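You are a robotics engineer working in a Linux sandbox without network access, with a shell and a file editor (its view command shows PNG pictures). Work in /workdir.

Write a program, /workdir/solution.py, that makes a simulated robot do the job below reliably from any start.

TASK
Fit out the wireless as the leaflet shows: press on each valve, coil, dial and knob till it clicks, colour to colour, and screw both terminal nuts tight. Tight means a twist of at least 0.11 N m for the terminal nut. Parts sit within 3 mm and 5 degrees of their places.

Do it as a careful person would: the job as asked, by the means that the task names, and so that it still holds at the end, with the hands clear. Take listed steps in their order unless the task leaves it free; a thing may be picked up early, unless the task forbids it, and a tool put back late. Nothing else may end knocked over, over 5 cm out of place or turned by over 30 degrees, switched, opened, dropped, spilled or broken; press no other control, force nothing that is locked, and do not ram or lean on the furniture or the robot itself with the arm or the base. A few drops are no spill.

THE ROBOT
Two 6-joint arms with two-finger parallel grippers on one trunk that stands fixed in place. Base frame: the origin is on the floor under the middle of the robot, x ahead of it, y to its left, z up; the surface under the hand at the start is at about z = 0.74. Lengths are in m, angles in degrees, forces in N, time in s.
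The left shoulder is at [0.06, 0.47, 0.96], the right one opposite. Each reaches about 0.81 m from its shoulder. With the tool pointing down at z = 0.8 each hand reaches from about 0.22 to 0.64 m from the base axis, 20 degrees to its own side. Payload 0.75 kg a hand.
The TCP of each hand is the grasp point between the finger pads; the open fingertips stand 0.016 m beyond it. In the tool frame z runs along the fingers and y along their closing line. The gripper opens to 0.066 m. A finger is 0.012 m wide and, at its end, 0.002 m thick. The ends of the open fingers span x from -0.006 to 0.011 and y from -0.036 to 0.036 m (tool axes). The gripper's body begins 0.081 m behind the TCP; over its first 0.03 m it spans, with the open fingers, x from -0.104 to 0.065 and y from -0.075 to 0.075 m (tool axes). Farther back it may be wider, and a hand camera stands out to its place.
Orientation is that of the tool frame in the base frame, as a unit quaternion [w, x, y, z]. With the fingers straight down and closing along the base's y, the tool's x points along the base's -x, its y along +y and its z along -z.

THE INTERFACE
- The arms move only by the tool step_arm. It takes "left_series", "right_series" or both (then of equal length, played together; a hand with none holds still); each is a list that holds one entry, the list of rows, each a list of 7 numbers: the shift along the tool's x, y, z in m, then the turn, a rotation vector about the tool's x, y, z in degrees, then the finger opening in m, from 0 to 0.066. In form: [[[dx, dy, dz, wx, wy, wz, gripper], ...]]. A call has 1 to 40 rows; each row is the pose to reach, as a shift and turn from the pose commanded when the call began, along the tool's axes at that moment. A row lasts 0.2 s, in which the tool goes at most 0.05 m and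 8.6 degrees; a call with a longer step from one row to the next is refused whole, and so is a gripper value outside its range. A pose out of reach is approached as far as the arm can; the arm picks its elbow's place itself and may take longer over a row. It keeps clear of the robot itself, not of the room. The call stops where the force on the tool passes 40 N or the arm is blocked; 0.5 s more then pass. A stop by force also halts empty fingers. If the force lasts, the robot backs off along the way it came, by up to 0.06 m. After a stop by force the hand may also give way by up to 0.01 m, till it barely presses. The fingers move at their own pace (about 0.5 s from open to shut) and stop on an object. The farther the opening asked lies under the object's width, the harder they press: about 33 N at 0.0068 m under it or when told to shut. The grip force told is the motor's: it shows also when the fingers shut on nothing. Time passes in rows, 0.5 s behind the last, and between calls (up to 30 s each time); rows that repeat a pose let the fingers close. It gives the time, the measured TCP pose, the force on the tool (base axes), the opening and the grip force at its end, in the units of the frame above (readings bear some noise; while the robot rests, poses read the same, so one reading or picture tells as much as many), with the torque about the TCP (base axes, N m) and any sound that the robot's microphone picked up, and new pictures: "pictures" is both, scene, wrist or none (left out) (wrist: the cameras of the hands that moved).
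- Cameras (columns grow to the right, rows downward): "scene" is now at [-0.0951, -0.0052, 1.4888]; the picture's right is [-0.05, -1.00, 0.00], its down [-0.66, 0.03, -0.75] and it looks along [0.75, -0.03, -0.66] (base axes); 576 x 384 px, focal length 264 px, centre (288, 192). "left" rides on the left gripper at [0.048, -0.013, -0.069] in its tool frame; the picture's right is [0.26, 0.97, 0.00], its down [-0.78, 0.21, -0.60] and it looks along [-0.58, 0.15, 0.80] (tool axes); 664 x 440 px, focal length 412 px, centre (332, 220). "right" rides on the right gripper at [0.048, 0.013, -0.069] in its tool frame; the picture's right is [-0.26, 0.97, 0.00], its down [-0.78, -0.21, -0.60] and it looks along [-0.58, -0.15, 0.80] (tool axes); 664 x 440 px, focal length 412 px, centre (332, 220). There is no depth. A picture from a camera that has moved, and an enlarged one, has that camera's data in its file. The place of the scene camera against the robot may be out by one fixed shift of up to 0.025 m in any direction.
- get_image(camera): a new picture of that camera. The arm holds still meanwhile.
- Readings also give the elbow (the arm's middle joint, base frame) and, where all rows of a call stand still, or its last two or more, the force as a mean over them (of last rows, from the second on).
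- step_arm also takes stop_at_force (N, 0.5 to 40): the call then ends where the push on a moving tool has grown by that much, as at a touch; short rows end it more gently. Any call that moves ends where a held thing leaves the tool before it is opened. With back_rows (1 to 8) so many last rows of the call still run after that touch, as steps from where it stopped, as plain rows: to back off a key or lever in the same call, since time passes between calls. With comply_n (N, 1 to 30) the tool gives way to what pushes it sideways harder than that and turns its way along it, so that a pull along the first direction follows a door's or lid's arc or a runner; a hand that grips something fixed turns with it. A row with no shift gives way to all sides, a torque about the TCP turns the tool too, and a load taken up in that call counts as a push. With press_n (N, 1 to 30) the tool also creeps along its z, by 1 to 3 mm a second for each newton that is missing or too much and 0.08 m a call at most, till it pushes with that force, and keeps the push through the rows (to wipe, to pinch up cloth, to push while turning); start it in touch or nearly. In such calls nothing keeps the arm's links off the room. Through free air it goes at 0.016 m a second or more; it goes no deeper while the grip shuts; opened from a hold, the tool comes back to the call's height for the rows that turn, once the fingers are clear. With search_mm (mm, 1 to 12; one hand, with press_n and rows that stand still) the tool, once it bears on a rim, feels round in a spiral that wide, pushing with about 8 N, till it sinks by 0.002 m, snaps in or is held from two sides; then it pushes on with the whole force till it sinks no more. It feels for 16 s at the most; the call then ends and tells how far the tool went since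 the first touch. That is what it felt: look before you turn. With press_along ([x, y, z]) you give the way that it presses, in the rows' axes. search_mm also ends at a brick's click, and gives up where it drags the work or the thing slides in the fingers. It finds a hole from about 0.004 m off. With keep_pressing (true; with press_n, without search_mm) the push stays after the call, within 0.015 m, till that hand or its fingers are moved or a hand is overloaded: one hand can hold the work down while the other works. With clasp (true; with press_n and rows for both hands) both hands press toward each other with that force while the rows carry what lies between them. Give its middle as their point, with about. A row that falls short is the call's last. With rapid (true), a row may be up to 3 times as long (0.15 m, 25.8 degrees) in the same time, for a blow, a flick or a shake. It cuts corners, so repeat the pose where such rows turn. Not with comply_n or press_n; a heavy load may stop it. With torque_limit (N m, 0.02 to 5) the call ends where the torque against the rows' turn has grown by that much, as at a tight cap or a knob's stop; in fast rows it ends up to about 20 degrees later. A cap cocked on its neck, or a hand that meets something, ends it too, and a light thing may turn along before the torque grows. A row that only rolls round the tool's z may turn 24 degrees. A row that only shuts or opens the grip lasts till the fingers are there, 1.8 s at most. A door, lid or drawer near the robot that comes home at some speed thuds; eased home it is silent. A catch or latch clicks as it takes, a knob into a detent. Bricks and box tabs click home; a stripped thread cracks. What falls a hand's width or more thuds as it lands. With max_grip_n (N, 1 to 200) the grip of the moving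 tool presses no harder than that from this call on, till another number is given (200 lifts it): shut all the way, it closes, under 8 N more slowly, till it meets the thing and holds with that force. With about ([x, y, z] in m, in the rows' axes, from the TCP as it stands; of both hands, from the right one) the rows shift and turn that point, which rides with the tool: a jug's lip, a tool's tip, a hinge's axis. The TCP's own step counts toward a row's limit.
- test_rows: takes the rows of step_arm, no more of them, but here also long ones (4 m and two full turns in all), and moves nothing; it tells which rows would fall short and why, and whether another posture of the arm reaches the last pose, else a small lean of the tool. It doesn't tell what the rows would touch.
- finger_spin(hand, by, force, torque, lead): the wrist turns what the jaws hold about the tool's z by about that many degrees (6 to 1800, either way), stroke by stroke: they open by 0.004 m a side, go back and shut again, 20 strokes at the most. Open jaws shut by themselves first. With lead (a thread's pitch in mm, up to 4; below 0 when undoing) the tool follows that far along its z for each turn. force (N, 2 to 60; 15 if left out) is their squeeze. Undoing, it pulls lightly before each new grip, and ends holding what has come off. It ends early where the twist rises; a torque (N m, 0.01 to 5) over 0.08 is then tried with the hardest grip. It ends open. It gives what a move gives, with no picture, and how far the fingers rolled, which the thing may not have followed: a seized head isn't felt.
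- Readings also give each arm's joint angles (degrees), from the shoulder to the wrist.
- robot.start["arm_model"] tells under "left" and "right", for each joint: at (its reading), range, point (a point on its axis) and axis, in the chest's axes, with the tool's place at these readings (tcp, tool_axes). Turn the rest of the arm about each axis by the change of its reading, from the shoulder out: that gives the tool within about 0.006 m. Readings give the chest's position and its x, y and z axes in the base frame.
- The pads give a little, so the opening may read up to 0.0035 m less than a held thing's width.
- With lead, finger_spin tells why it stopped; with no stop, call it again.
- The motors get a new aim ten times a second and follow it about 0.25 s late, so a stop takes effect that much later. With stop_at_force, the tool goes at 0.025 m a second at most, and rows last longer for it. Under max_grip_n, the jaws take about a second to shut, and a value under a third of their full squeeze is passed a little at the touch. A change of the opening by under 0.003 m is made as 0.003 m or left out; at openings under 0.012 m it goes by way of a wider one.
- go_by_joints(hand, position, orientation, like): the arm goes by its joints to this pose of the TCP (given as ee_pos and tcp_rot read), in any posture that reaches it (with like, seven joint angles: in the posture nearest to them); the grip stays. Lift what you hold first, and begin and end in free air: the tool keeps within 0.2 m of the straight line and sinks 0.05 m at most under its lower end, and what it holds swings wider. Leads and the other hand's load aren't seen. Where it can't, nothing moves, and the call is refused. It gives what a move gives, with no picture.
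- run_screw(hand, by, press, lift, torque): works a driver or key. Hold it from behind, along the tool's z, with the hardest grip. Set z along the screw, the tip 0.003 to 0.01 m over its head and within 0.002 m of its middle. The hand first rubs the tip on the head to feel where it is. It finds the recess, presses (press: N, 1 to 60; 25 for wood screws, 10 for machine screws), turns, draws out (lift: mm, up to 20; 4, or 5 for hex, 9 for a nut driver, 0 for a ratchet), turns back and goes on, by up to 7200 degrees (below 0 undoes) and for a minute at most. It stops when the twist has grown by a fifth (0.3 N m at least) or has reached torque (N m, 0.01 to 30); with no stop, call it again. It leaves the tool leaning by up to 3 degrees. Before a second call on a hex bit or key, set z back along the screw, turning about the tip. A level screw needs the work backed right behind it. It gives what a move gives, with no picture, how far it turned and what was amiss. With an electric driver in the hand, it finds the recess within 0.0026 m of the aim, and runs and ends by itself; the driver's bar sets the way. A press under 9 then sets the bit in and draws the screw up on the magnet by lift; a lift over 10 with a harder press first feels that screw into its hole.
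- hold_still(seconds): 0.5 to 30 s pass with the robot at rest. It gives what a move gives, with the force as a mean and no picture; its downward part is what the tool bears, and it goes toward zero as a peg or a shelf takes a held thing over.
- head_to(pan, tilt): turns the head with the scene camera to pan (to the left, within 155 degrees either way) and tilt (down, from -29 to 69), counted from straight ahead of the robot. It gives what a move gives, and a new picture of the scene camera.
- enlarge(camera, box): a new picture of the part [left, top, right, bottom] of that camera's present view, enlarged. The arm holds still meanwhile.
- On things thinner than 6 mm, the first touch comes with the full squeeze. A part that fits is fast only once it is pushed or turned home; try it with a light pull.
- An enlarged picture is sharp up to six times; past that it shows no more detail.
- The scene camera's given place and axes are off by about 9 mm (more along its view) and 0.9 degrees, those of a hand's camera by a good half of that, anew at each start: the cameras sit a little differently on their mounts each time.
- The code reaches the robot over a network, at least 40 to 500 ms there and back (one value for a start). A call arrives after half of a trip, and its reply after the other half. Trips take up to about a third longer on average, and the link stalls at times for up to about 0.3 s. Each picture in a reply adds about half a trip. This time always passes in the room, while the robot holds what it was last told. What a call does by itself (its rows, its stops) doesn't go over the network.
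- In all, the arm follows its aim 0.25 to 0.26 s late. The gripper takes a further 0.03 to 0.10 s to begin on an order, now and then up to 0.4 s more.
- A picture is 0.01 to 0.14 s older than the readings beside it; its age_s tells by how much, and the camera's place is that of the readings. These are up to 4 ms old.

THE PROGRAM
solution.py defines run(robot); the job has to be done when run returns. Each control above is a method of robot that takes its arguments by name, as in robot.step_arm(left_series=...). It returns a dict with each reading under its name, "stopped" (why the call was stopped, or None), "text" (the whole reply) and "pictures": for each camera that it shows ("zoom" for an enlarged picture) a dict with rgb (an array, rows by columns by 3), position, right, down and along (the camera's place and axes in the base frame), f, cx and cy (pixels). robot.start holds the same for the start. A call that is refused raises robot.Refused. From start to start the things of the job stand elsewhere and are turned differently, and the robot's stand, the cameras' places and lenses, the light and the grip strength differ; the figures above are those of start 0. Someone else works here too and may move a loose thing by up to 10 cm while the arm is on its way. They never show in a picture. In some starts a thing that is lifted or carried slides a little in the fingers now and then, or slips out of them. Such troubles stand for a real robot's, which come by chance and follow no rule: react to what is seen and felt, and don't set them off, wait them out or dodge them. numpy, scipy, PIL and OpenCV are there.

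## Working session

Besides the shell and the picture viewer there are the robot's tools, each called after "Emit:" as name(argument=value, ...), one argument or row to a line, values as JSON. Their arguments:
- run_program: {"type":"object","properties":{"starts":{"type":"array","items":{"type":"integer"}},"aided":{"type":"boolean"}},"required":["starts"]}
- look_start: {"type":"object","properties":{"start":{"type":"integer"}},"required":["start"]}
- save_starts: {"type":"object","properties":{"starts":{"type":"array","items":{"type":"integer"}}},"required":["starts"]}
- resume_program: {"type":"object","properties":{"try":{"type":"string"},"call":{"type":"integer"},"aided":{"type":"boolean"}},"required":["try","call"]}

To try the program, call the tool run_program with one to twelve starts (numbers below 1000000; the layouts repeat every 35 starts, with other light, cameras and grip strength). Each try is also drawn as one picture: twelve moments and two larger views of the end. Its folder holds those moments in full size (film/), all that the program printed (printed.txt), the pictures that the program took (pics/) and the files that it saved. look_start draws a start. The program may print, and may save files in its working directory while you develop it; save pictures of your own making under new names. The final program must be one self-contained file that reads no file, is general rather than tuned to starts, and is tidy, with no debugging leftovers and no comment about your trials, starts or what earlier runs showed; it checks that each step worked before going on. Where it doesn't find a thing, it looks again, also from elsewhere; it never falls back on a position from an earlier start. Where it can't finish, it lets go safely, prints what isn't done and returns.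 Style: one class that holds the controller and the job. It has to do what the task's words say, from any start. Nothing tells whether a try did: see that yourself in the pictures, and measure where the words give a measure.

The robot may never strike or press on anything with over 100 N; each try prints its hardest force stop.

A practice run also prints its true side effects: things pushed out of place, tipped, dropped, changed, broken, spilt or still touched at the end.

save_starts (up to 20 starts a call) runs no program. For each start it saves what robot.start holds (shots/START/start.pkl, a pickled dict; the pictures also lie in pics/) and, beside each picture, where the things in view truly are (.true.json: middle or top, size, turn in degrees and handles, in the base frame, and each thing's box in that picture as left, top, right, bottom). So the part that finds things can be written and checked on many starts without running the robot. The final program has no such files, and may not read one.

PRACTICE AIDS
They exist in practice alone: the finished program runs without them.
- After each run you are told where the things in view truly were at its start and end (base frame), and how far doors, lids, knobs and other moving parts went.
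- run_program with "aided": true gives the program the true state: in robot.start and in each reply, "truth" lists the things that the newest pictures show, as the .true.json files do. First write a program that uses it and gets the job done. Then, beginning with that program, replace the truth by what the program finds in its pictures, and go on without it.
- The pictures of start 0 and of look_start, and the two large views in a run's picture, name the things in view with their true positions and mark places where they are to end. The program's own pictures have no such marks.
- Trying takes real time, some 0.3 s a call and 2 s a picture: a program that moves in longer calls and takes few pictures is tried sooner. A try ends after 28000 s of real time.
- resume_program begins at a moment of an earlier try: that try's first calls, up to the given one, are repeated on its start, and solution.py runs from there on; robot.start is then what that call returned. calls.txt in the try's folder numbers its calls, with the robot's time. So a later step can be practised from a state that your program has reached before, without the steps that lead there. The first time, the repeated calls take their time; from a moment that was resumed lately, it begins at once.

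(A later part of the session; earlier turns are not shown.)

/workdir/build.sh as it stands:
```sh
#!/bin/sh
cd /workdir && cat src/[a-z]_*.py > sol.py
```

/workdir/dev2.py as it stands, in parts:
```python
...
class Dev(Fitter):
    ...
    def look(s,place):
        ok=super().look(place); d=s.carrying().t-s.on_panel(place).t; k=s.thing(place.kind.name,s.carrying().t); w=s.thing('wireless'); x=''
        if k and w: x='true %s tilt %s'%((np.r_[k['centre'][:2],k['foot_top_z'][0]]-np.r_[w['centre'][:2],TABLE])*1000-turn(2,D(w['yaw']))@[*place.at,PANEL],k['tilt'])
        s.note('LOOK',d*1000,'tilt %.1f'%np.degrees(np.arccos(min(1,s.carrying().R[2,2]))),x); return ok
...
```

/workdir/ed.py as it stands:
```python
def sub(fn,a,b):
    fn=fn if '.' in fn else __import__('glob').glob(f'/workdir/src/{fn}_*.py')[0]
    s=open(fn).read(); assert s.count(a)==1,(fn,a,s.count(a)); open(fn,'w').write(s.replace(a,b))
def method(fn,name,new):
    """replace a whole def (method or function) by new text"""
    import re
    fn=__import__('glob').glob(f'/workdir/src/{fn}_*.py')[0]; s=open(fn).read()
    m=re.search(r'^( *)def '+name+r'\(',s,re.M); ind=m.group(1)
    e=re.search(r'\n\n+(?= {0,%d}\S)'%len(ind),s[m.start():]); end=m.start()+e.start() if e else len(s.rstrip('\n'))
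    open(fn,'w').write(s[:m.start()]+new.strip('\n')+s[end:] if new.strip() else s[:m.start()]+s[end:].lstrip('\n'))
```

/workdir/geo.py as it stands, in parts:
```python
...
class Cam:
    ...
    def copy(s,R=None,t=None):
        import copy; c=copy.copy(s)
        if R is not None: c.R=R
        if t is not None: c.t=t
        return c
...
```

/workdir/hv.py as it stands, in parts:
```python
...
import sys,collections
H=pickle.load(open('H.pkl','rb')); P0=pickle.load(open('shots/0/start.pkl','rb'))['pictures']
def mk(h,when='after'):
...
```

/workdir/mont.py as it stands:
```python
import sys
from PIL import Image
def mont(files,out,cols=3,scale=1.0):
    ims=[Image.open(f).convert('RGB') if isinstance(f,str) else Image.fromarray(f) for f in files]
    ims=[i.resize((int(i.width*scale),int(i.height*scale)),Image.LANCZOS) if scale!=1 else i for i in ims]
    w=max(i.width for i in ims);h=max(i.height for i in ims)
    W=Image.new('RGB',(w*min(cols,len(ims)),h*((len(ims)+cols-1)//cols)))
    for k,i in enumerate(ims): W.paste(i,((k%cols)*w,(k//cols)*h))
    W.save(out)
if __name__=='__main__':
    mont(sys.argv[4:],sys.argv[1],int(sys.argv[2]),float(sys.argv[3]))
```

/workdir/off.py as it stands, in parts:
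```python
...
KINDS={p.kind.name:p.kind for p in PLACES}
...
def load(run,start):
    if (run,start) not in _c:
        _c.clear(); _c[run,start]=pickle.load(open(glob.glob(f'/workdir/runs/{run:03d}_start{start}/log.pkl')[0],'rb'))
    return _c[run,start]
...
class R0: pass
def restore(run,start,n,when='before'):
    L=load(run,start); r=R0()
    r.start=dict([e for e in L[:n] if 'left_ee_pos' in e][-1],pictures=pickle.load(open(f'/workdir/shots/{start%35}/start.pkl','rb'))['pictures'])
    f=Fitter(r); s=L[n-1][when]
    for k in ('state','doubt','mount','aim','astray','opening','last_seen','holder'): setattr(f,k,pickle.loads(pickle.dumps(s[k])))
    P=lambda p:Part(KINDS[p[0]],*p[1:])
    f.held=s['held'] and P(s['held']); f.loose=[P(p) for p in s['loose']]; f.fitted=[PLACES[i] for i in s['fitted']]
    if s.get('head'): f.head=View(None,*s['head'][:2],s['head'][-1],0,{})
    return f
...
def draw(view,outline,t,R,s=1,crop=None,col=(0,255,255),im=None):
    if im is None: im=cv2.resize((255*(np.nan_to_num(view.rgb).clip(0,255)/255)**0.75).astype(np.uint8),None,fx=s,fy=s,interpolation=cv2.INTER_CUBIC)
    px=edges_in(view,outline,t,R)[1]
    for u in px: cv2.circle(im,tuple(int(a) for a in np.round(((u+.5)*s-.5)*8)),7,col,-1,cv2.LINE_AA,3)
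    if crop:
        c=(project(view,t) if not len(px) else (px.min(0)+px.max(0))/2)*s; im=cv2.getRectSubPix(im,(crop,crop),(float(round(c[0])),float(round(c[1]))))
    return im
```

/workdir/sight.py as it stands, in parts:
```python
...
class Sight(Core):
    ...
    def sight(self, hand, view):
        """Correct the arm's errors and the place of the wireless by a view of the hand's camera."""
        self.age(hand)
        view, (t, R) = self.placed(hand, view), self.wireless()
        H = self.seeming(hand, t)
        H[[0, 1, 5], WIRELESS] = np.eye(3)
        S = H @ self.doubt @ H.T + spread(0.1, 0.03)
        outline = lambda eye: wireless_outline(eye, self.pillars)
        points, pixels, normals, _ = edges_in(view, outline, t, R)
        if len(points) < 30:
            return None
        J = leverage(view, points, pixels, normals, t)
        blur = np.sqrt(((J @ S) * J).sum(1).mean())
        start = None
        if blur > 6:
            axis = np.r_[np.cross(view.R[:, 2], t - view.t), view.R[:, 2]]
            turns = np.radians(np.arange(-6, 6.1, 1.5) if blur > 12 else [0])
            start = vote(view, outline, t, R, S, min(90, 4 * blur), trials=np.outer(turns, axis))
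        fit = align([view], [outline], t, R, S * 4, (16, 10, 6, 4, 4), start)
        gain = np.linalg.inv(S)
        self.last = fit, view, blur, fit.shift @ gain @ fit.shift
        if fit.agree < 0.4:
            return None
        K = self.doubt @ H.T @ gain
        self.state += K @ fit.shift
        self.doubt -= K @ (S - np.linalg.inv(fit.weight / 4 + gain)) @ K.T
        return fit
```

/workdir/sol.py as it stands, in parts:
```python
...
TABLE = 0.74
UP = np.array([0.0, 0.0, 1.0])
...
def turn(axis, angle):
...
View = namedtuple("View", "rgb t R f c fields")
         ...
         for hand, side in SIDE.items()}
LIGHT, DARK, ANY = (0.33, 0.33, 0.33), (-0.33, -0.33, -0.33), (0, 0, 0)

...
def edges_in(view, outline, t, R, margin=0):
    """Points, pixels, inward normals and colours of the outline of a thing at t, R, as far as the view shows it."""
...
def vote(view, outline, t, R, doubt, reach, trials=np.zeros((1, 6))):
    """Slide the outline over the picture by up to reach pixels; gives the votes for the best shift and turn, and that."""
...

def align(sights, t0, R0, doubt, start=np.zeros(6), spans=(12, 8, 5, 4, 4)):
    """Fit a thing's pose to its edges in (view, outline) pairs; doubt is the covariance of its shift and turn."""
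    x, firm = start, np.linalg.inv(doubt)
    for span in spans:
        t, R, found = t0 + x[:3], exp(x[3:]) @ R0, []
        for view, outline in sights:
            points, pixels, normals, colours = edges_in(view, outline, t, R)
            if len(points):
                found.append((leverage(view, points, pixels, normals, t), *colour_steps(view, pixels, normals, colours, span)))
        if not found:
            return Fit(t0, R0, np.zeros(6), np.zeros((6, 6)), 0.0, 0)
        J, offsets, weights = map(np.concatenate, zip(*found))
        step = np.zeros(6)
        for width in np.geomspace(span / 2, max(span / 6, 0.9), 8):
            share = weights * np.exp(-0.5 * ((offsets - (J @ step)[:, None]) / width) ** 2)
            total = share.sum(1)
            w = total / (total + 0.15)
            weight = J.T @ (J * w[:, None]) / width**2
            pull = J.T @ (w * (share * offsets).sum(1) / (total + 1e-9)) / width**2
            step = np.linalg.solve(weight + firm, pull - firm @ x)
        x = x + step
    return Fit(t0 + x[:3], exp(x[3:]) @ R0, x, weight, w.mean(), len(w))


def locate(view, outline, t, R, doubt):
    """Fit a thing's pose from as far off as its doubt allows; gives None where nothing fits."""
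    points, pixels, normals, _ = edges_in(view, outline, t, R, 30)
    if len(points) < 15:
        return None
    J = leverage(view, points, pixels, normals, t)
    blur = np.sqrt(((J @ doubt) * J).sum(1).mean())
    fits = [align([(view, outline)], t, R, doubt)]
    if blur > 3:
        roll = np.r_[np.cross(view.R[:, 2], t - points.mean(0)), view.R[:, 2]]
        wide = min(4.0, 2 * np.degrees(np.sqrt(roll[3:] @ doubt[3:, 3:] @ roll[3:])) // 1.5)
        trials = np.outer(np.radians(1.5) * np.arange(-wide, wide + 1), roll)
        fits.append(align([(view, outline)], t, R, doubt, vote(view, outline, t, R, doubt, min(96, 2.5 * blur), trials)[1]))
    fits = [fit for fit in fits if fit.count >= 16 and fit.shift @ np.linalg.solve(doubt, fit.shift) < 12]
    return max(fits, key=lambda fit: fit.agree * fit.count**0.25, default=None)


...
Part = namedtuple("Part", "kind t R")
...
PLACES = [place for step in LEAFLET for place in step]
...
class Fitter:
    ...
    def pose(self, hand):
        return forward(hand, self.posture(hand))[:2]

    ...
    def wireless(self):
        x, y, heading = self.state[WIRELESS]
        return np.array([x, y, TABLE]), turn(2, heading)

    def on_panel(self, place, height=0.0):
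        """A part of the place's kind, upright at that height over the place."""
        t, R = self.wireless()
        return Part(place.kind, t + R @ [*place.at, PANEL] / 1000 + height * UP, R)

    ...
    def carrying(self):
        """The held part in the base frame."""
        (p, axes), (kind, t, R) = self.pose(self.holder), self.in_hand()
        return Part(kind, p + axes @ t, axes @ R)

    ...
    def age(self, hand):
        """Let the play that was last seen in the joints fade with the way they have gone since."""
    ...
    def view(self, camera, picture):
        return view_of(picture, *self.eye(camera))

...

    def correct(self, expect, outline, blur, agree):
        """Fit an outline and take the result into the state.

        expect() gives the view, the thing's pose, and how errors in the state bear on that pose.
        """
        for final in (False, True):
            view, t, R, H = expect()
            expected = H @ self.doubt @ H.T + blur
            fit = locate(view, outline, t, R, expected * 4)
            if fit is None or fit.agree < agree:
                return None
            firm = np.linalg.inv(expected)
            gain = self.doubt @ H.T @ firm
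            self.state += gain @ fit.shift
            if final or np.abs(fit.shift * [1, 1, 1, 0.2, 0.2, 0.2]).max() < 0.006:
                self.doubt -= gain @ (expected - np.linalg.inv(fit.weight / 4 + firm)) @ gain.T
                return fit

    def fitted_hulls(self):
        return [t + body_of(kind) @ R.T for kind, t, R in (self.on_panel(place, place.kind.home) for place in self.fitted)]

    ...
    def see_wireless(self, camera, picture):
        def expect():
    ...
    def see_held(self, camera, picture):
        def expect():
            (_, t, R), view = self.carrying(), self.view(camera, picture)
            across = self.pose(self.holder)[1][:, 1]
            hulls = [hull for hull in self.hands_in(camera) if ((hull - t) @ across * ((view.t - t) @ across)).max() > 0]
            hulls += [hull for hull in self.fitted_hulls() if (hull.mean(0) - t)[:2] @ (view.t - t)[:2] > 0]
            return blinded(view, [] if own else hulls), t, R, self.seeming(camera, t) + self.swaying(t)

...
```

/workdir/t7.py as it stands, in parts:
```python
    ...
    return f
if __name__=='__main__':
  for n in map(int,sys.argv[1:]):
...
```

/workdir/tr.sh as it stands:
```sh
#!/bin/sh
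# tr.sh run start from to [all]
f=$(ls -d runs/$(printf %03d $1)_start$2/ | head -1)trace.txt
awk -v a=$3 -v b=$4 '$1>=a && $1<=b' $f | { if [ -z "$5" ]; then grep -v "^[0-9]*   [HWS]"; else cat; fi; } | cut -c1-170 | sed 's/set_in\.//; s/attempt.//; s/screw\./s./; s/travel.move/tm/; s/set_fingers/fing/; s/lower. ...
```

```bash
cd /workdir && cat > lb.py <<'EOF'
"""lb.py [kind..] : replay whole looks offline with the current code; errors against the truth"""
from off import *
import sys,collections,os
P0=pickle.load(open('shots/0/start.pkl','rb'))['pictures']
def mk(h,when='before'):
    r=R0(); r.start=dict(h['reply'],pictures=P0); f=Fitter(r); s=h[when]
    for k in ('state','doubt','mount','aim','opening','last_seen','holder'): setattr(f,k,pickle.loads(pickle.dumps(s[k])))
    P=lambda p:Part(KINDS[p[0]],*p[1:])
    f.held=P(s['held']); f.fitted=[PLACES[i] for i in s['fitted']]; f.head=View(None,*s['head'][:2],s['head'][-1],0,{})
    return f
def picture(h): return dict(h['pic'],rgb=cv2.imdecode(h['pic']['rgb'],1))
def true_foot(h,f):
    t,w=h['t'],h['w']
    z=np.mean(t['foot_top_z'])/2+t['centre'][2]/2-t['size'][2]/2
    c=np.r_[t['centre'][:2],z]
    if t['tilt']>1: c=np.r_[t['centre']]-f.carrying().R[:,2]*0-UP*t['size'][2]/2
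    rel=turn(2,np.radians(w['yaw'])).T@(c-np.r_[w['centre'][:2],TABLE])
    tw,Rw=f.wireless(); return tw+Rw@rel
def looks(fn):
    H=pickle.load(open(fn,'rb')); G=[]
    for h in H:
        if h['cam']==h['before']['holder']: G.append([h])
        elif G and G[-1][-1]['n']==h['n']-1 and G[-1][-1]['s']==h['s']: G[-1].append(h)
    return G
def replay(g,tweak=None):
    f=mk(g[0]); notes=[]
    if tweak: tweak(f)
    for h in g:
        p=picture(h); w=f.see_wireless(h['cam'],p); k=f.see_held(h['cam'],p)
        notes.append('%s W%s H%s'%(h['cam'][0],'%.2f'%w.agree if w else '-','%.2f/%d'%(k.agree,k.count) if k else '-'))
    c=f.carrying(); mid=c.t+c.R[:,2]*g[-1]['t']['size'][2]/2-UP*g[-1]['t']['size'][2]/2
    pl=min(PLACES,key=lambda p:np.linalg.norm(f.on_panel(p).t-c.t)); tt=true_foot(g[-1],f)
    return dict(run=g[0]['run'],s=g[0]['s'],n=g[0]['n'],kind=g[0]['kind'],err=(mid-tt)*1000,off=(c.t-f.on_panel(pl,pl.kind.meets).t)*1000,true=(tt-f.on_panel(pl,pl.kind.meets).t)*1000,tilt=np.degrees(np.arccos(min(1,c.R[2,2]))),ttilt=g[-1]['t']['tilt'],notes=notes)
def report(R,lim=2.5):
    E=collections.defaultdict(list)
    for r in R: E[r['kind'].split()[-1],'in' if r['true'][2]<-1.2 else 'over'].append(np.r_[r['err'],r['tilt']-r['ttilt']])
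    np.set_printoptions(precision=2)
    for k,e in sorted(E.items()): e=np.array(e); print(k,len(e),'mean',e.mean(0),'sd',e.std(0),'>2:',(np.abs(e[:,:3]).max(1)>2).sum())
    np.set_printoptions(precision=1)
    for r in R:
        if np.abs(r['err']).max()>lim: print(r['run'],r['s'],r['n'],r['kind'],'err',r['err'],'true',r['true'],'tilt %.1f/%d'%(r['tilt'],r['ttilt']),' '.join(r['notes']))
if __name__=='__main__':
    from multiprocessing import Pool
    cv2.setNumThreads(0)
    G=[g for g in looks(os.environ.get('HF','H33.pkl')) if not sys.argv[1:] or any(a in g[0]['kind'] for a in sys.argv[1:])]
    def one(i): return replay(G[i])
    with Pool(2) as p: R=p.map(one,range(len(G)),8)
    report(R,float(os.environ.get('LIM',2.8)))
EOF
export OMP_NUM_THREADS=1 OPENBLAS_NUM_THREADS=1; time python lb.py
```

```text
('coil', 'in') 23 mean [-0.06  0.26 -0.53  0.12] sd [1.13 0.62 1.37 0.31] >2: 1
('coil', 'over') 47 mean [ 0.07  0.34 -0.28  0.01] sd [0.82 0.86 1.74 0.44] >2: 7
('dial', 'in') 28 mean [-0.36  0.04  0.58 -0.39] sd [0.74 0.55 0.51 0.62] >2: 0
('dial', 'over') 58 mean [-0.27 -0.07  0.1  -0.33] sd [0.99 0.66 1.05 0.5 ] >2: 4
('knob', 'in') 48 mean [ 0.07  0.11  0.34 -0.47] sd [0.58 0.46 0.35 1.02] >2: 0
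('knob', 'over') 96 mean [ 0.15  0.17  0.46 -0.43] sd [0.68 0.51 0.45 1.03] >2: 2
('nut', 'in') 26 mean [-0.57 -0.25  0.39  0.68] sd [1.28 0.8  1.63 2.31] >2: 2
('nut', 'over') 73 mean [-0.26  0.18  0.24 -0.41] sd [0.72 0.74 0.57 1.32] >2: 4
('valve', 'in') 52 mean [ 0.53  0.1  -0.07  0.34] sd [1.37 1.27 1.5  1.56] >2: 10
('valve', 'over') 118 mean [ 0.27 -0.05  0.17 -0.02] sd [1.02 0.8  0.56 0.74] >2: 8
33 48 684 green valve err [3.7 1.5 0. ] true [ 0.  -0.5 -7.8] tilt 2.2/1 r W- H0.74/76 l W0.84 H- s W0.81 H0.76/40
33 51 196 terminal nut err [-1.6  1.3 -4.7] true [-0.4 -0.5 -7. ] tilt 7.2/0 r W- H- l W0.72 H- s W0.79 H-
33 50 602 yellow valve err [ 4.  -2.2 -1.7] true [ 1.2  0.2 -5. ] tilt 0.8/0 r W- H0.75/55 l W0.68 H0.69/84 s W0.75 H-
33 50 692 blue valve err [-0.5  1.7  2.9] true [ 1.1 -0.8 -7.8] tilt 2.0/1 r W- H0.73/48 l W0.81 H- s W0.81 H0.72/31
33 63 552 red valve err [ 3.1 -2.  -1.7] true [-7.8 -0.4 14. ] tilt 2.2/1 r W- H0.77/68 l W0.68 H0.71/80 s W0.78 H-
33 44 443 dial err [ 4.  -2.2 -5. ] true [ 2.3  3.3 22.2] tilt 0.8/0 l W0.59 H0.75/96 r W- H0.72/82
33 44 480 purple coil err [1.  1.6 6.3] true [-1.1  1.  22. ] tilt 3.5/3 l W- H0.59/44 r W- H0.81/71 s W0.83 H-
33 46 467 purple coil err [-3.3  0.8  3.1] true [-2.7  3.4 17.7] tilt 0.9/1 l W0.76 H- r W- H0.81/67 s W0.84 H-
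33 52 182 terminal nut err [-6.  -3.   6.7] true [ 0.1  0.3 -7. ] tilt 6.2/0 r W0.76 H0.55/96 l W0.74 H-
33 52 517 purple coil err [ 1.2  0.6 -4.8] true [-3.8 -2.9 23. ] tilt 4.8/5 l W0.85 H0.59/53 r W- H0.77/81 s W0.83 H-
33 53 509 purple coil err [-1.3 -2.8 -7.4] true [-3.6  4.1 16.7] tilt 1.1/1 l W- H0.56/38 r W- H0.74/75 s W0.83 H-
33 53 699 green valve err [ 3.4  0.  -1.9] true [ 5.9  4.1 -9. ] tilt 6.6/9 r W- H0.68/49 l W0.79 H- s W0.78 H0.62/51
33 53 797 blue valve err [-4.5  6.5 -8.6] true [  3.8   1.8 -10. ] tilt 4.0/3 r W- H0.78/46 l W0.83 H- s W0.74 H-
33 54 510 orange coil err [-4.7  0.5 -6.8] true [ 0.2 -1.4 -7. ] tilt 1.7/2 l W- H- r W0.83 H- s W0.80 H-
real	1m2.234s
user	1m55.417s
sys	0m6.624s
```

```bash
cd /workdir && cat > lv.py <<'EOF'
"""lv.py s:n ... : draw a look's picture after replaying up to it"""
from lb import *
H={(h['s'],h['n']):h for h in pickle.load(open(os.environ.get('HF','H33.pkl'),'rb'))}; ims=[]
_l=sol.locate
def loc(view,outline,t,R,doubt):
    fit=_l(view,outline,t,R,doubt); n=len(edges_in(view,outline,t,R)[0]); a=align([(view,outline)],t,R,doubt)
    print('    n',n,'plain %.2f'%a.agree,a.shift[:3]*1000,'fit',*(('%.2f/%d'%(fit.agree,fit.count),fit.shift[:3]*1000,np.degrees(fit.shift[3:]),'m2 %.1f'%(fit.shift@np.linalg.solve(doubt,fit.shift))) if fit else ()))
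    keep.append((view,outline)); return fit
sol.locate=loc
for a in sys.argv[1:]:
    s,n=map(int,a.split(':')); m=n
    while H[s,m]['cam']!=H[s,m]['before']['holder']: m-=1
    f=mk(H[s,m])
    for k in range(m,n+1):
        h=H[s,k]; p=picture(h); keep=[]; print(s,k,h['cam'],'W'); f.see_wireless(h['cam'],p); w=keep[-1]; print('  H'); f.see_held(h['cam'],p); hh=keep[-1]
    v=f.view(h['cam'],p); c=f.carrying()
    im=(255*(v.rgb.clip(0,255)/255)**.75).astype(np.uint8)
    im=draw(v._replace(rgb=w[0].rgb),w[1],*f.wireless(),col=(255,0,255),im=im); im=draw(v._replace(rgb=hh[0].rgb),hh[1],c.t,c.R,im=im)
    im=cv2.resize(im,(664,440)); ims.append(im if h['cam']=='scene' else im[::-1,::-1])
while len(ims)%2: ims.append(ims[0]*0)
cv2.imwrite('v/a.png',cv2.cvtColor(np.vstack([np.hstack(ims[i:i+2]) for i in range(0,len(ims),2)]),cv2.COLOR_RGB2BGR))
EOF
python lv.py 44:481 46:468 52:518 53:510 44:444 54:511
```

```text
44 480 left W
    n 0 plain 0.00 [0. 0. 0.] fit
  H
    n 43 plain 0.59 [-0.   0.1  0.1] fit 0.59/44 [-0.   0.1  0.1] [0.2 1.1 0.6] m2 0.1
44 481 right W
    n 130 plain 0.19 [ 4.5 -1.9 -2.9] fit 0.19/133 [ 4.5 -1.9 -2.9] [-0.5 -0.2 -0.5] m2 5.3
  H
    n 71 plain 0.37 [ -3.1 -12.8   9.1] fit 0.79/69 [3.7 2.3 8.3] [-0.3 -5.  -2.7] m2 4.4
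    n 70 plain 0.81 [ 0.9  0.7 -0.3] fit 0.81/71 [ 0.9  0.7 -0.3] [ 0.2 -0.9 -1.7] m2 0.4
46 467 left W
    n 22 plain 0.76 [ 0.5  0.2 -0.2] fit 0.76/23 [ 0.5  0.2 -0.2] [ 0.2 -0.2 -0.3] m2 0.2
  H
    n 84 plain 0.41 [ 4.2 -0.9  0.1] fit 0.41/91 [ 4.2 -0.9  0.1] [-1.5 -5.7 -3.7] m2 2.6
46 468 right W
    n 138 plain 0.81 [-3.1 -1.1  4.5] fit
  H
    n 75 plain 0.81 [-4.3  0.9  3.9] fit 0.81/67 [-4.3  0.9  3.9] [ 0.6 -0.3  0.1] m2 1.0
52 517 left W
    n 21 plain 0.85 [ 0.6  0.6 -0.2] fit 0.85/21 [ 0.6  0.6 -0.2] [ 0. -0. -0.] m2 0.1
  H
    n 53 plain 0.59 [ 0.6  0.1 -0.3] fit 0.59/53 [ 0.6  0.1 -0.3] [ 0.  -0.6  0.1] m2 0.0
52 518 right W
    n 207 plain 0.22 [-4.   3.  -1.9] fit 0.22/214 [-4.   3.  -1.9] [-0.1  1.   0.4] m2 8.1
  H
    n 81 plain 0.76 [-1.2 -4.  -7.1] fit 0.76/82 [-1.2 -4.  -7.1] [-0.5  5.1 -0.5] m2 4.6
    n 81 plain 0.77 [-0.9 -1.6  0.6] fit 0.77/81 [-0.9 -1.6  0.6] [ 0.1  0.4 -0. ] m2 0.1
53 509 left W
    n 0 plain 0.00 [0. 0. 0.] fit
  H
    n 38 plain 0.56 [0.1 0.1 0.2] fit 0.56/38 [0.1 0.1 0.2] [0.1 0.1 0.5] m2 0.0
53 510 right W
    n 181 plain 0.11 [-5.7  3.2  0. ] fit 0.11/189 [-5.7  3.2  0. ] [ 0.3  0.6 -0.3] m2 11.0
  H
    n 75 plain 0.26 [-2.3  0.8 -1.7] fit 0.70/80 [ -3.1  -2.1 -10.4] [0.4 0.1 0.4] m2 3.7
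    n 75 plain 0.74 [-0.  -0.1  0.1] fit 0.74/75 [-0.  -0.1  0.1] [ 0.4 -0.1  0.4] m2 0.0
44 443 left W
    n 38 plain 0.59 [ 0.1 -2.1  1.1] fit 0.59/37 [ 0.1 -2.1  1.1] [-0.3  0.   0.2] m2 0.2
  H
    n 96 plain 0.75 [ 0.1 -0.1 -0.1] fit 0.75/96 [ 0.1 -0.1 -0.1] [-0.6 -0.2 -0. ] m2 0.0
44 444 right W
    n 101 plain 0.21 [ 2.6  7.2 -4.2] fit
  H
    n 88 plain 0.22 [ 37.8   8.5 -16.2] fit 0.77/76 [-4.3 -7.4 -4.6] [-0.4  0.1 -0.5] m2 9.7
    n 84 plain 0.72 [-8.3 -1.8  2.9] fit 0.72/82 [-8.3 -1.8  2.9] [-0.1  0.4  0. ] m2 0.5
54 510 left W
    n 12 plain 0.82 [-0.4  0.2  0.6] fit
  H
    n 83 plain 0.43 [-2.9 -1.1 -0.4] fit 0.43/83 [-2.9 -1.1 -0.4] [-1.7  3.9  0.6] m2 0.4
54 511 right W
    n 95 plain 0.83 [ 0.2 -0.   0. ] fit 0.83/95 [ 0.2 -0.   0. ] [ 0. -0.  0.] m2 0.1
  H
    n 65 plain 0.56 [-0.1 -0.1  0. ] fit 0.56/63 [-0.1 -0.1  0. ] [ 0.7  0.1 -0.1] m2 0.1
```

View /workdir/v/a.png

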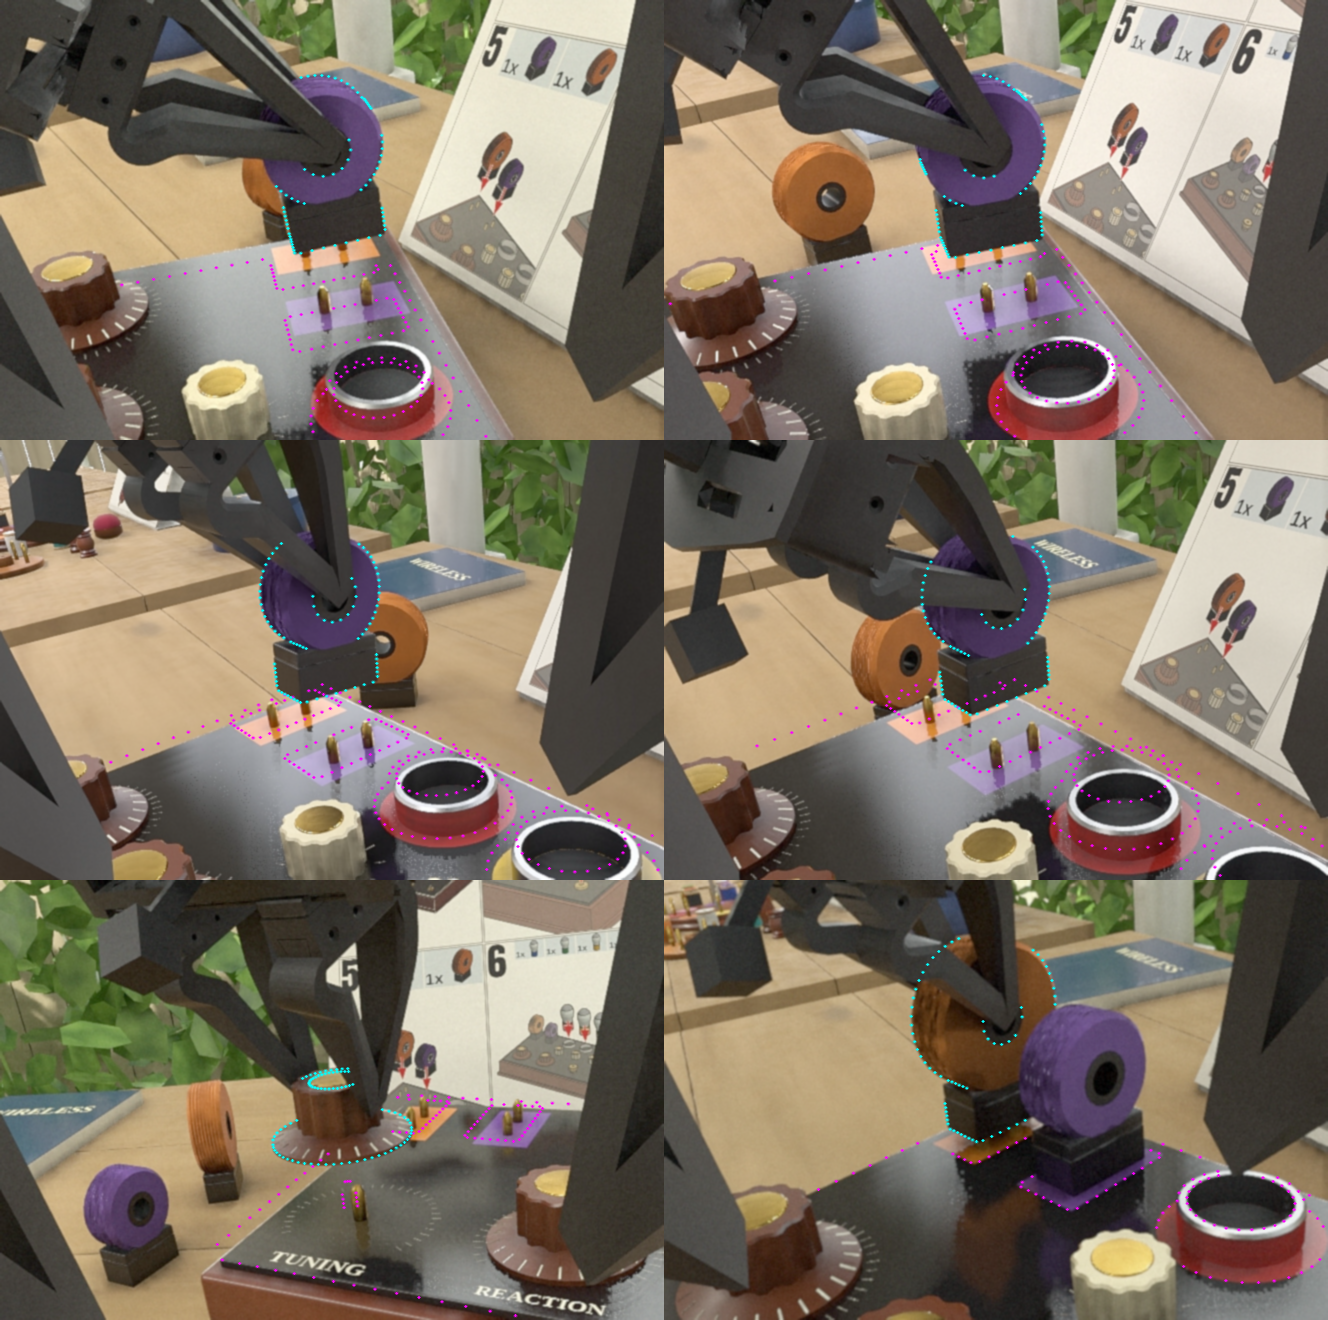

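```bash
cd /workdir && python - <<'EOF'
from ed import *
sub('lb.py',"        p=picture(h); w=f.see_wireless","        if h['cam']!='scene' and h is not g[0]: f.age(h['cam'])\n        p=picture(h); w=f.see_wireless")
sub('lv.py',"h=H[s,k]; p=picture(h); keep=[];","h=H[s,k]; p=picture(h); keep=[]; k>m and h['cam']!='scene' and f.age(h['cam']);")
method('e','correct','''
    def correct(self, expect, outline, blur, agree):
        """Fit an outline and take the result into the state; a fit that is far from what was expected has to agree better.

        expect() gives the view, the thing's pose, and how errors in the state bear on that pose.
        """
        before = self.state.copy()
        for final in (False, True):
            view, t, R, H = expect()
            expected = H @ self.doubt @ H.T + blur
            fit, firm = locate(view, outline, t, R, expected * 4), np.linalg.inv(expected)
            if fit is None or fit.agree < agree + min(0.15, 0.006 * fit.shift @ firm @ fit.shift):
                self.state = before
                return None
            gain = self.doubt @ H.T @ firm
            self.state += gain @ fit.shift
            if final or np.abs(fit.shift * [1, 1, 1, 0.2, 0.2, 0.2]).max() < 0.006:
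                self.doubt -= gain @ (expected - np.linalg.inv(fit.weight / 4 + firm)) @ gain.T
                return fit
''')
EOF
export OMP_NUM_THREADS=1 OPENBLAS_NUM_THREADS=1; python lb.py; ./build.sh;  python lb.py
```

```text
('coil', 'in') 23 mean [-0.56  0.12 -1.06  0.37] sd [3.41 0.88 3.68 1.13] >2: 1
('coil', 'over') 47 mean [ 0.12  0.4  -0.3  -0.01] sd [0.59 0.64 0.5  0.44] >2: 2
('dial', 'in') 28 mean [-0.37  0.03  0.59 -0.4 ] sd [0.73 0.55 0.5  0.62] >2: 0
('dial', 'over') 58 mean [-0.26 -0.05  0.07 -0.34] sd [0.76 0.59 0.54 0.48] >2: 1
('knob', 'in') 48 mean [ 0.06  0.11  0.33 -0.46] sd [0.59 0.46 0.35 1.01] >2: 0
('knob', 'over') 96 mean [ 0.15  0.16  0.4  -0.43] sd [0.59 0.42 0.29 1.05] >2: 0
('nut', 'in') 26 mean [-0.56 -0.25  0.38  0.64] sd [1.29 0.81 1.62 2.25] >2: 2
('nut', 'over') 73 mean [-0.31  0.09  0.2  -0.41] sd [0.98 0.63 0.48 1.33] >2: 2
('valve', 'in') 52 mean [ 0.55  0.1  -0.06  0.31] sd [1.37 1.26 1.51 1.57] >2: 9
('valve', 'over') 118 mean [ 0.27 -0.03  0.09  0.  ] sd [0.98 0.77 0.48 0.75] >2: 5
33 48 684 green valve err [3.7 1.5 0.5] true [ 0.  -0.5 -7.8] tilt 2.0/1 r W- H0.74/76 l W0.83 H- s W0.81 H0.77/39
33 51 196 terminal nut err [-1.8  1.3 -4.6] true [-0.4 -0.5 -7. ] tilt 6.5/0 r W- H- l W0.72 H- s W0.79 H-
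33 50 602 yellow valve err [ 4.  -2.1 -1.8] true [ 1.2  0.2 -5. ] tilt 0.8/0 r W- H0.75/55 l W0.68 H0.69/84 s W0.75 H-
33 50 692 blue valve err [-0.6  1.7  3. ] true [ 1.1 -0.8 -7.8] tilt 2.0/1 r W- H0.73/48 l W0.82 H- s W0.81 H0.72/31
33 63 552 red valve err [ 3.2 -2.  -1.7] true [-7.8 -0.4 14. ] tilt 2.2/1 r W- H0.77/68 l W0.67 H0.71/80 s W0.80 H-
33 52 182 terminal nut err [-6.  -3.1  6.7] true [ 0.1  0.3 -7. ] tilt 6.2/0 r W0.76 H0.55/96 l W0.74 H-
33 53 699 green valve err [ 3.4  0.2 -1.8] true [ 5.9  4.1 -9. ] tilt 6.8/9 r W- H0.68/49 l W0.79 H- s W0.78 H0.62/51
33 53 797 blue valve err [-4.5  6.5 -8.6] true [  3.8   1.8 -10. ] tilt 4.0/3 r W- H0.78/46 l W0.83 H- s W0.74 H-
33 54 145 terminal nut err [-6.6 -1.8 -1.2] true [-1.5 -2.7 26. ] tilt 0.3/5 r W0.71 H0.51/108 l W0.73 H-
33 54 510 orange coil err [-16.3  -2.8 -18.3] true [ 0.2 -1.4 -7. ] tilt 7.5/2 l W- H- r W0.83 H- s W0.80 H0.62/39
('coil', 'in') 23 mean [ 0.2   0.22 -0.23  0.22] sd [0.59 0.63 0.3  0.45] >2: 0
('coil', 'over') 47 mean [ 0.12  0.4  -0.3  -0.01] sd [0.59 0.64 0.5  0.44] >2: 2
('dial', 'in') 28 mean [-0.38  0.02  0.52 -0.4 ] sd [0.75 0.55 0.54 0.62] >2: 1
('dial', 'over') 58 mean [-0.28 -0.04  0.08 -0.34] sd [0.76 0.58 0.54 0.48] >2: 1
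('knob', 'in') 48 mean [ 0.06  0.11  0.33 -0.46] sd [0.59 0.46 0.35 1.01] >2: 0
('knob', 'over') 96 mean [ 0.14  0.16  0.4  -0.44] sd [0.61 0.43 0.3  1.05] >2: 0
('nut', 'in') 26 mean [-0.27 -0.16  0.56  0.19] sd [0.62 0.53 1.22 1.52] >2: 1
('nut', 'over') 73 mean [-0.21  0.12  0.26 -0.48] sd [0.65 0.59 0.4  0.96] >2: 1
('valve', 'in') 52 mean [ 0.58 -0.1   0.03  0.25] sd [1.18 0.94 0.85 1.48] >2: 8
('valve', 'over') 118 mean [ 0.28 -0.04  0.09 -0.01] sd [0.98 0.77 0.48 0.75] >2: 5
33 48 684 green valve err [3.7 1.5 0.5] true [ 0.  -0.5 -7.8] tilt 2.0/1 r W- H0.74/76 l W0.83 H- s W0.81 H0.77/39
33 51 196 terminal nut err [-0.2  0.7  6.4] true [-0.4 -0.5 -7. ] tilt 0.4/0 r W- H- l W0.72 H- s W0.78 H-
33 50 602 yellow valve err [ 4.  -2.1 -1.8] true [ 1.2  0.2 -5. ] tilt 0.8/0 r W- H0.75/55 l W0.68 H0.69/84 s W0.75 H-
33 50 692 blue valve err [-0.6  1.7  3. ] true [ 1.1 -0.8 -7.8] tilt 2.0/1 r W- H0.73/48 l W0.82 H- s W0.81 H0.72/31
33 63 552 red valve err [ 3.2 -2.  -1.7] true [-7.8 -0.4 14. ] tilt 2.2/1 r W- H0.77/68 l W0.67 H0.71/80 s W0.80 H-
```

```bash
cd /workdir && python lv.py 51:196 51:197 52:182 52:183 54:145 54:146; ./tr.sh 33 51 186 204 all
```

```text
51 196 right W
    n 129 plain 0.71 [1.  0.6 6.1] fit
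  H
    n 92 plain 0.49 [-5.7 -3.1  6. ] fit 0.49/96 [-5.7 -3.1  6. ] [-2.1  3.8 -0. ] m2 2.4
51 196 right W
    n 129 plain 0.71 [1.  0.6 6.1] fit
  H
    n 92 plain 0.49 [-5.7 -3.1  6. ] fit 0.49/96 [-5.7 -3.1  6. ] [-2.1  3.8 -0. ] m2 2.4
51 197 left W
    n 95 plain 0.72 [ 0.3 -0.1 -0.2] fit 0.72/93 [ 0.3 -0.1 -0.2] [0.1 0.1 0.1] m2 0.4
  H
    n 32 plain 0.65 [-2.2  9.9 -0.4] fit 0.65/48 [-2.2  9.9 -0.4] [25.6 -7.1  2.1] m2 7.2
52 182 right W
    n 130 plain 0.76 [ 0.  -0.2 -0.6] fit 0.76/130 [ 0.  -0.2 -0.6] [-0.2 -0.1  0.1] m2 0.2
  H
    n 92 plain 0.55 [-7.4 -3.6  7.5] fit 0.55/96 [-7.4 -3.6  7.5] [-2.8  5.1  0. ] m2 4.0
52 182 right W
    n 130 plain 0.76 [ 0.  -0.2 -0.6] fit 0.76/130 [ 0.  -0.2 -0.6] [-0.2 -0.1  0.1] m2 0.2
  H
    n 92 plain 0.55 [-7.4 -3.6  7.5] fit 0.55/96 [-7.4 -3.6  7.5] [-2.8  5.1  0. ] m2 4.0
52 183 left W
    n 83 plain 0.76 [ 0.3 -0.4 -0. ] fit 0.76/83 [ 0.3 -0.4 -0. ] [-0.1 -0.   0. ] m2 0.1
  H
    n 29 plain 0.56 [-11.8  18.5   9.8] fit 0.56/33 [-11.8  18.5   9.8] [ 0.5 -4.3 -0.1] m2 2.1
54 145 right W
    n 333 plain 0.71 [0.  1.3 0.1] fit 0.71/334 [0.  1.3 0.1] [0.1 0.2 0.2] m2 0.9
  H
    n 108 plain 0.51 [-8.1 -2.6  0.3] fit 0.51/108 [-8.1 -2.6  0.3] [-0.4  0.   0.2] m2 3.3
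54 145 right W
    n 333 plain 0.71 [0.  1.3 0.1] fit 0.71/334 [0.  1.3 0.1] [0.1 0.2 0.2] m2 0.9
  H
    n 108 plain 0.51 [-8.1 -2.6  0.3] fit 0.51/108 [-8.1 -2.6  0.3] [-0.4  0.   0.2] m2 3.3
54 146 left W
    n 69 plain 0.73 [ 1.1  0.7 -0.6] fit 0.73/66 [ 1.1  0.7 -0.6] [-0.   0.1 -0.2] m2 0.8
  H
    n 60 plain 0.69 [  7.8 -23.6  -9.2] fit 0.76/58 [-0.8  0.4  1.6] [-1.7 -3.7 -0.1] m2 0.3
    n 57 plain 0.76 [0.2 0.4 0.3] fit 0.76/58 [0.1 0.6 0.3] [-1.9 -2.9 -0.1] m2 0.1
186 W right 0.72/141 [-0. 0.1 0.4] [-0.2 -0.1 0. ]
186 H right 0.68/92 [-0.3 -0.2 0.5] [-0.1 -0.1 0. ]
187 W left 0.71/99 [0.2 -0.9 -1. ] [-0. -0.1 0.4]
187 H left 0.66/42 [-8.5 13.3 5.7] [-1.5 -0.2 0.1]
187 LOOK [1.3 -3.7 42.9] tilt 0.2 true [1.6 -3.5 42. ] tilt 1
188 r finish.move 4 F [0.5 0.4 3.8] Tz 0.03 w 0.0244 off [-0.2 0.3 32.4] tilt 0.1 
189 r finish.ln 4 F [0.9 0.8 3.6] Tz 0.01 w 0.0244 off [-0.7 -0. 24.8] tilt 0.1 
190 W right 0.70/128 [0.1 -0.1 -0.4] [0.1 -0.3 0.1]
190 H right 0.68/92 [0.5 0.3 -0.4] [0.4 -0.2 0. ]
191 W left 0.71/103 [0.4 -1.4 -0.1] [-0.1 -0.1 0. ]
191 H left 0.60/39 [-6.6 9.6 5.2] [-5.6 1.1 0.4]
191 LOOK [-1.2 0.3 25.1] tilt 0.4 true [-0.4 -0.5 24. ] tilt 1
192 r finish.ln 3 F [-1.7 -0.7 3.2] Tz 0.02 w 0.0244 off [-0.5 -0.3 19.1] tilt 0.5 
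193 r finish.ln 2 F [1.7 1.6 4.2] Tz 0.01 w 0.0244 off [-0.3 -0.6 17.9] tilt 0.4 
194 r finish.ln 3 F [-4.2 -2.1 7.8] Tz 0.05 w 0.0244 off [-0.4 -0.1 16.8] tilt 0.4 
195 r finish.ln 3 F [-3.1 -1.2 5. ] Tz 0.02 w 0.0244 off [-0.7 0.4 16.4] tilt 0.4 
196 W right NONE
196 H right NONE
197 W left 0.72/93 [0.2 -0. -0.2] [0. 0.1 0.1]
197 H left NONE
198 W scene 0.79/131 [0.6 0.4 -1. ] [0. -0.2 -0.2]
198 H scene NONE
199 W right 0.72/132 [-0. 1. 5.3] [0.4 -0.3 0.1]
199 H right 0.65/92 [-0.7 -0.5 1.4] [-0.5 0.3 0. ]
200 W left 0.72/88 [2.6 0.8 -0.3] [-0. -0. -0.2]
200 H left 0.69/32 [0.5 -0.2 -0.1] [-4.2 0.1 -0.1]
200 LOOK [-0.5 0.2 10.7] tilt 0.6 true [-0.4 -0.5 10. ] tilt 0
200 SETIN terminal_nut sight True
201 r finish.let_go.ease 3 F [-1.9 -0.7 -10.3] Tz -0.07 w 0.0244 off [-1.1 -0.1 5.3] tilt 1.0 
202 r finish.let_go.fing 3 F [9.8 6.4 -1.9] Tz 0.02 w 0.0344 off [-1.4 0.5 6.3] tilt 1.0 
202 FITTED terminal nut
203 l finish.park_both.park.tm 15 F [8. -1.4 -1.3] Tz -0.02 w 0.0658 
204 r finish.park_both.park.tm 14 F [8.7 1.5 0.4] Tz -0.03 w 0.0344 
```

View /workdir/v/a.png

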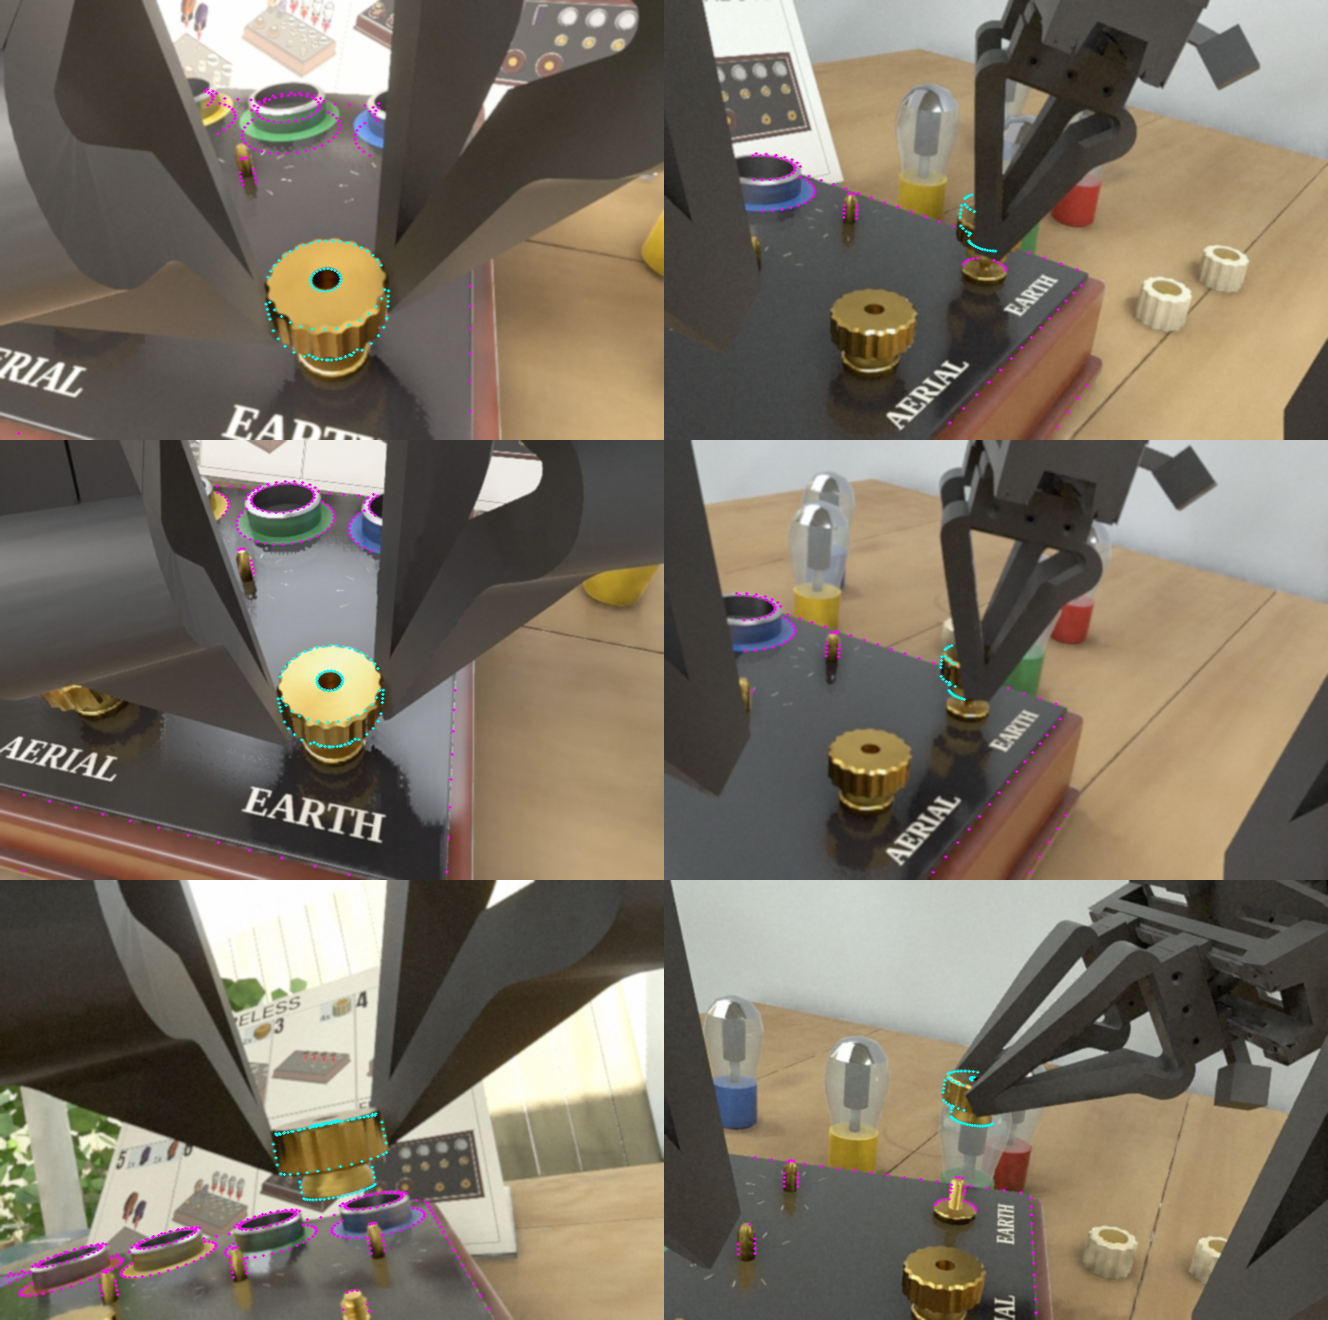

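```bash
cd /workdir && python - <<'EOF'
from ed import *
sub('b',"    fits = [align([(view, outline)], t, R, doubt)]\n","    fits = [align([(view, outline)], t, R, doubt, spans=spans) for spans in (WIDE, NARROW)]\n")
sub('b',"spans=(12, 8, 5, 4, 4)):","spans=WIDE):")
sub('b',"LIGHT, DARK, ANY =","WIDE, NARROW = (12, 8, 5, 4, 4), (5, 4, 4)\nLIGHT, DARK, ANY =")
sub('b',"vote(view, outline, t, R, doubt, min(96, 2.5 * blur), trials)[1]))","vote(view, outline, t, R, doubt, min(96, 2.5 * blur), trials)[1], WIDE[1:]))")
sub('b',"    points, pixels, normals, _ = edges_in(view, outline, t, R, 30)\n    if len(points) < 15:","    points, pixels, normals, _ = edges_in(view, outline, t, R)\n    if len(points) < 15:")
EOF
export OMP_NUM_THREADS=1 OPENBLAS_NUM_THREADS=1; ./build.sh;  LIM=2.4 python lb.py
```

```text
('coil', 'in') 23 mean [ 0.21  0.23 -0.25  0.21] sd [0.6  0.63 0.3  0.44] >2: 0
('coil', 'over') 47 mean [ 0.15  0.39 -0.25 -0.04] sd [0.5  0.64 0.77 0.55] >2: 2
('dial', 'in') 28 mean [-0.44  0.09  0.51 -0.42] sd [0.74 0.56 0.51 0.61] >2: 1
('dial', 'over') 58 mean [-0.28 -0.04  0.07 -0.34] sd [0.76 0.58 0.54 0.48] >2: 1
('knob', 'in') 48 mean [ 0.08  0.11  0.33 -0.57] sd [0.58 0.45 0.35 0.79] >2: 0
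('knob', 'over') 96 mean [ 0.16  0.16  0.39 -0.44] sd [0.6  0.43 0.29 1.03] >2: 0
('nut', 'in') 26 mean [-0.24 -0.14  0.58  0.2 ] sd [0.62 0.54 1.16 1.53] >2: 1
('nut', 'over') 73 mean [-0.21  0.1   0.28 -0.58] sd [0.63 0.58 0.38 0.9 ] >2: 1
('valve', 'in') 52 mean [ 0.55 -0.08  0.05  0.25] sd [1.19 0.94 0.86 1.47] >2: 8
('valve', 'over') 118 mean [ 0.29 -0.05  0.08 -0.  ] sd [0.99 0.78 0.49 0.74] >2: 5
33 48 610 red valve err [ 2.4 -1.1 -0. ] true [-0.1  0.3 -7.8] tilt 1.6/1 r W- H0.76/65 l W0.79 H- s W0.84 H-
33 48 684 green valve err [3.5 1.5 0.6] true [ 0.  -0.5 -7.8] tilt 2.0/1 r W- H0.74/76 l W0.84 H- s W0.82 H0.77/39
33 51 196 terminal nut err [0.4 0.9 6.2] true [-0.4 -0.5 -7. ] tilt 0.1/0 r W- H0.67/92 l W0.72 H- s W0.79 H-
33 51 585 red valve err [ 2.6 -1.9 -1. ] true [-2.   3.7  6. ] tilt 0.7/3 r W- H0.70/40 l W0.53 H0.76/77 s W0.80 H-
33 50 524 orange coil err [-0.3 -0.7  4.6] true [-0.6  2.   1. ] tilt 0.1/3 l W- H- r W0.84 H- s W0.81 H-
33 50 602 yellow valve err [ 4.  -2.1 -1.8] true [ 1.2  0.2 -5. ] tilt 0.8/0 r W- H0.75/55 l W0.68 H0.69/85 s W0.75 H-
33 50 692 blue valve err [-0.6  1.7  3. ] true [ 1.1 -0.8 -7.8] tilt 2.0/1 r W- H0.73/48 l W0.82 H- s W0.81 H0.72/31
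33 63 552 red valve err [ 3.2 -2.  -1.7] true [-7.8 -0.4 14. ] tilt 2.2/1 r W- H0.77/68 l W0.67 H0.71/80 s W0.78 H-
33 52 730 blue valve err [ 2.6  0.7 -1.4] true [-0.5 -1.6 -7. ] tilt 3.9/0 r W- H0.82/75 l W0.84 H- s W0.80 H0.82/43
```

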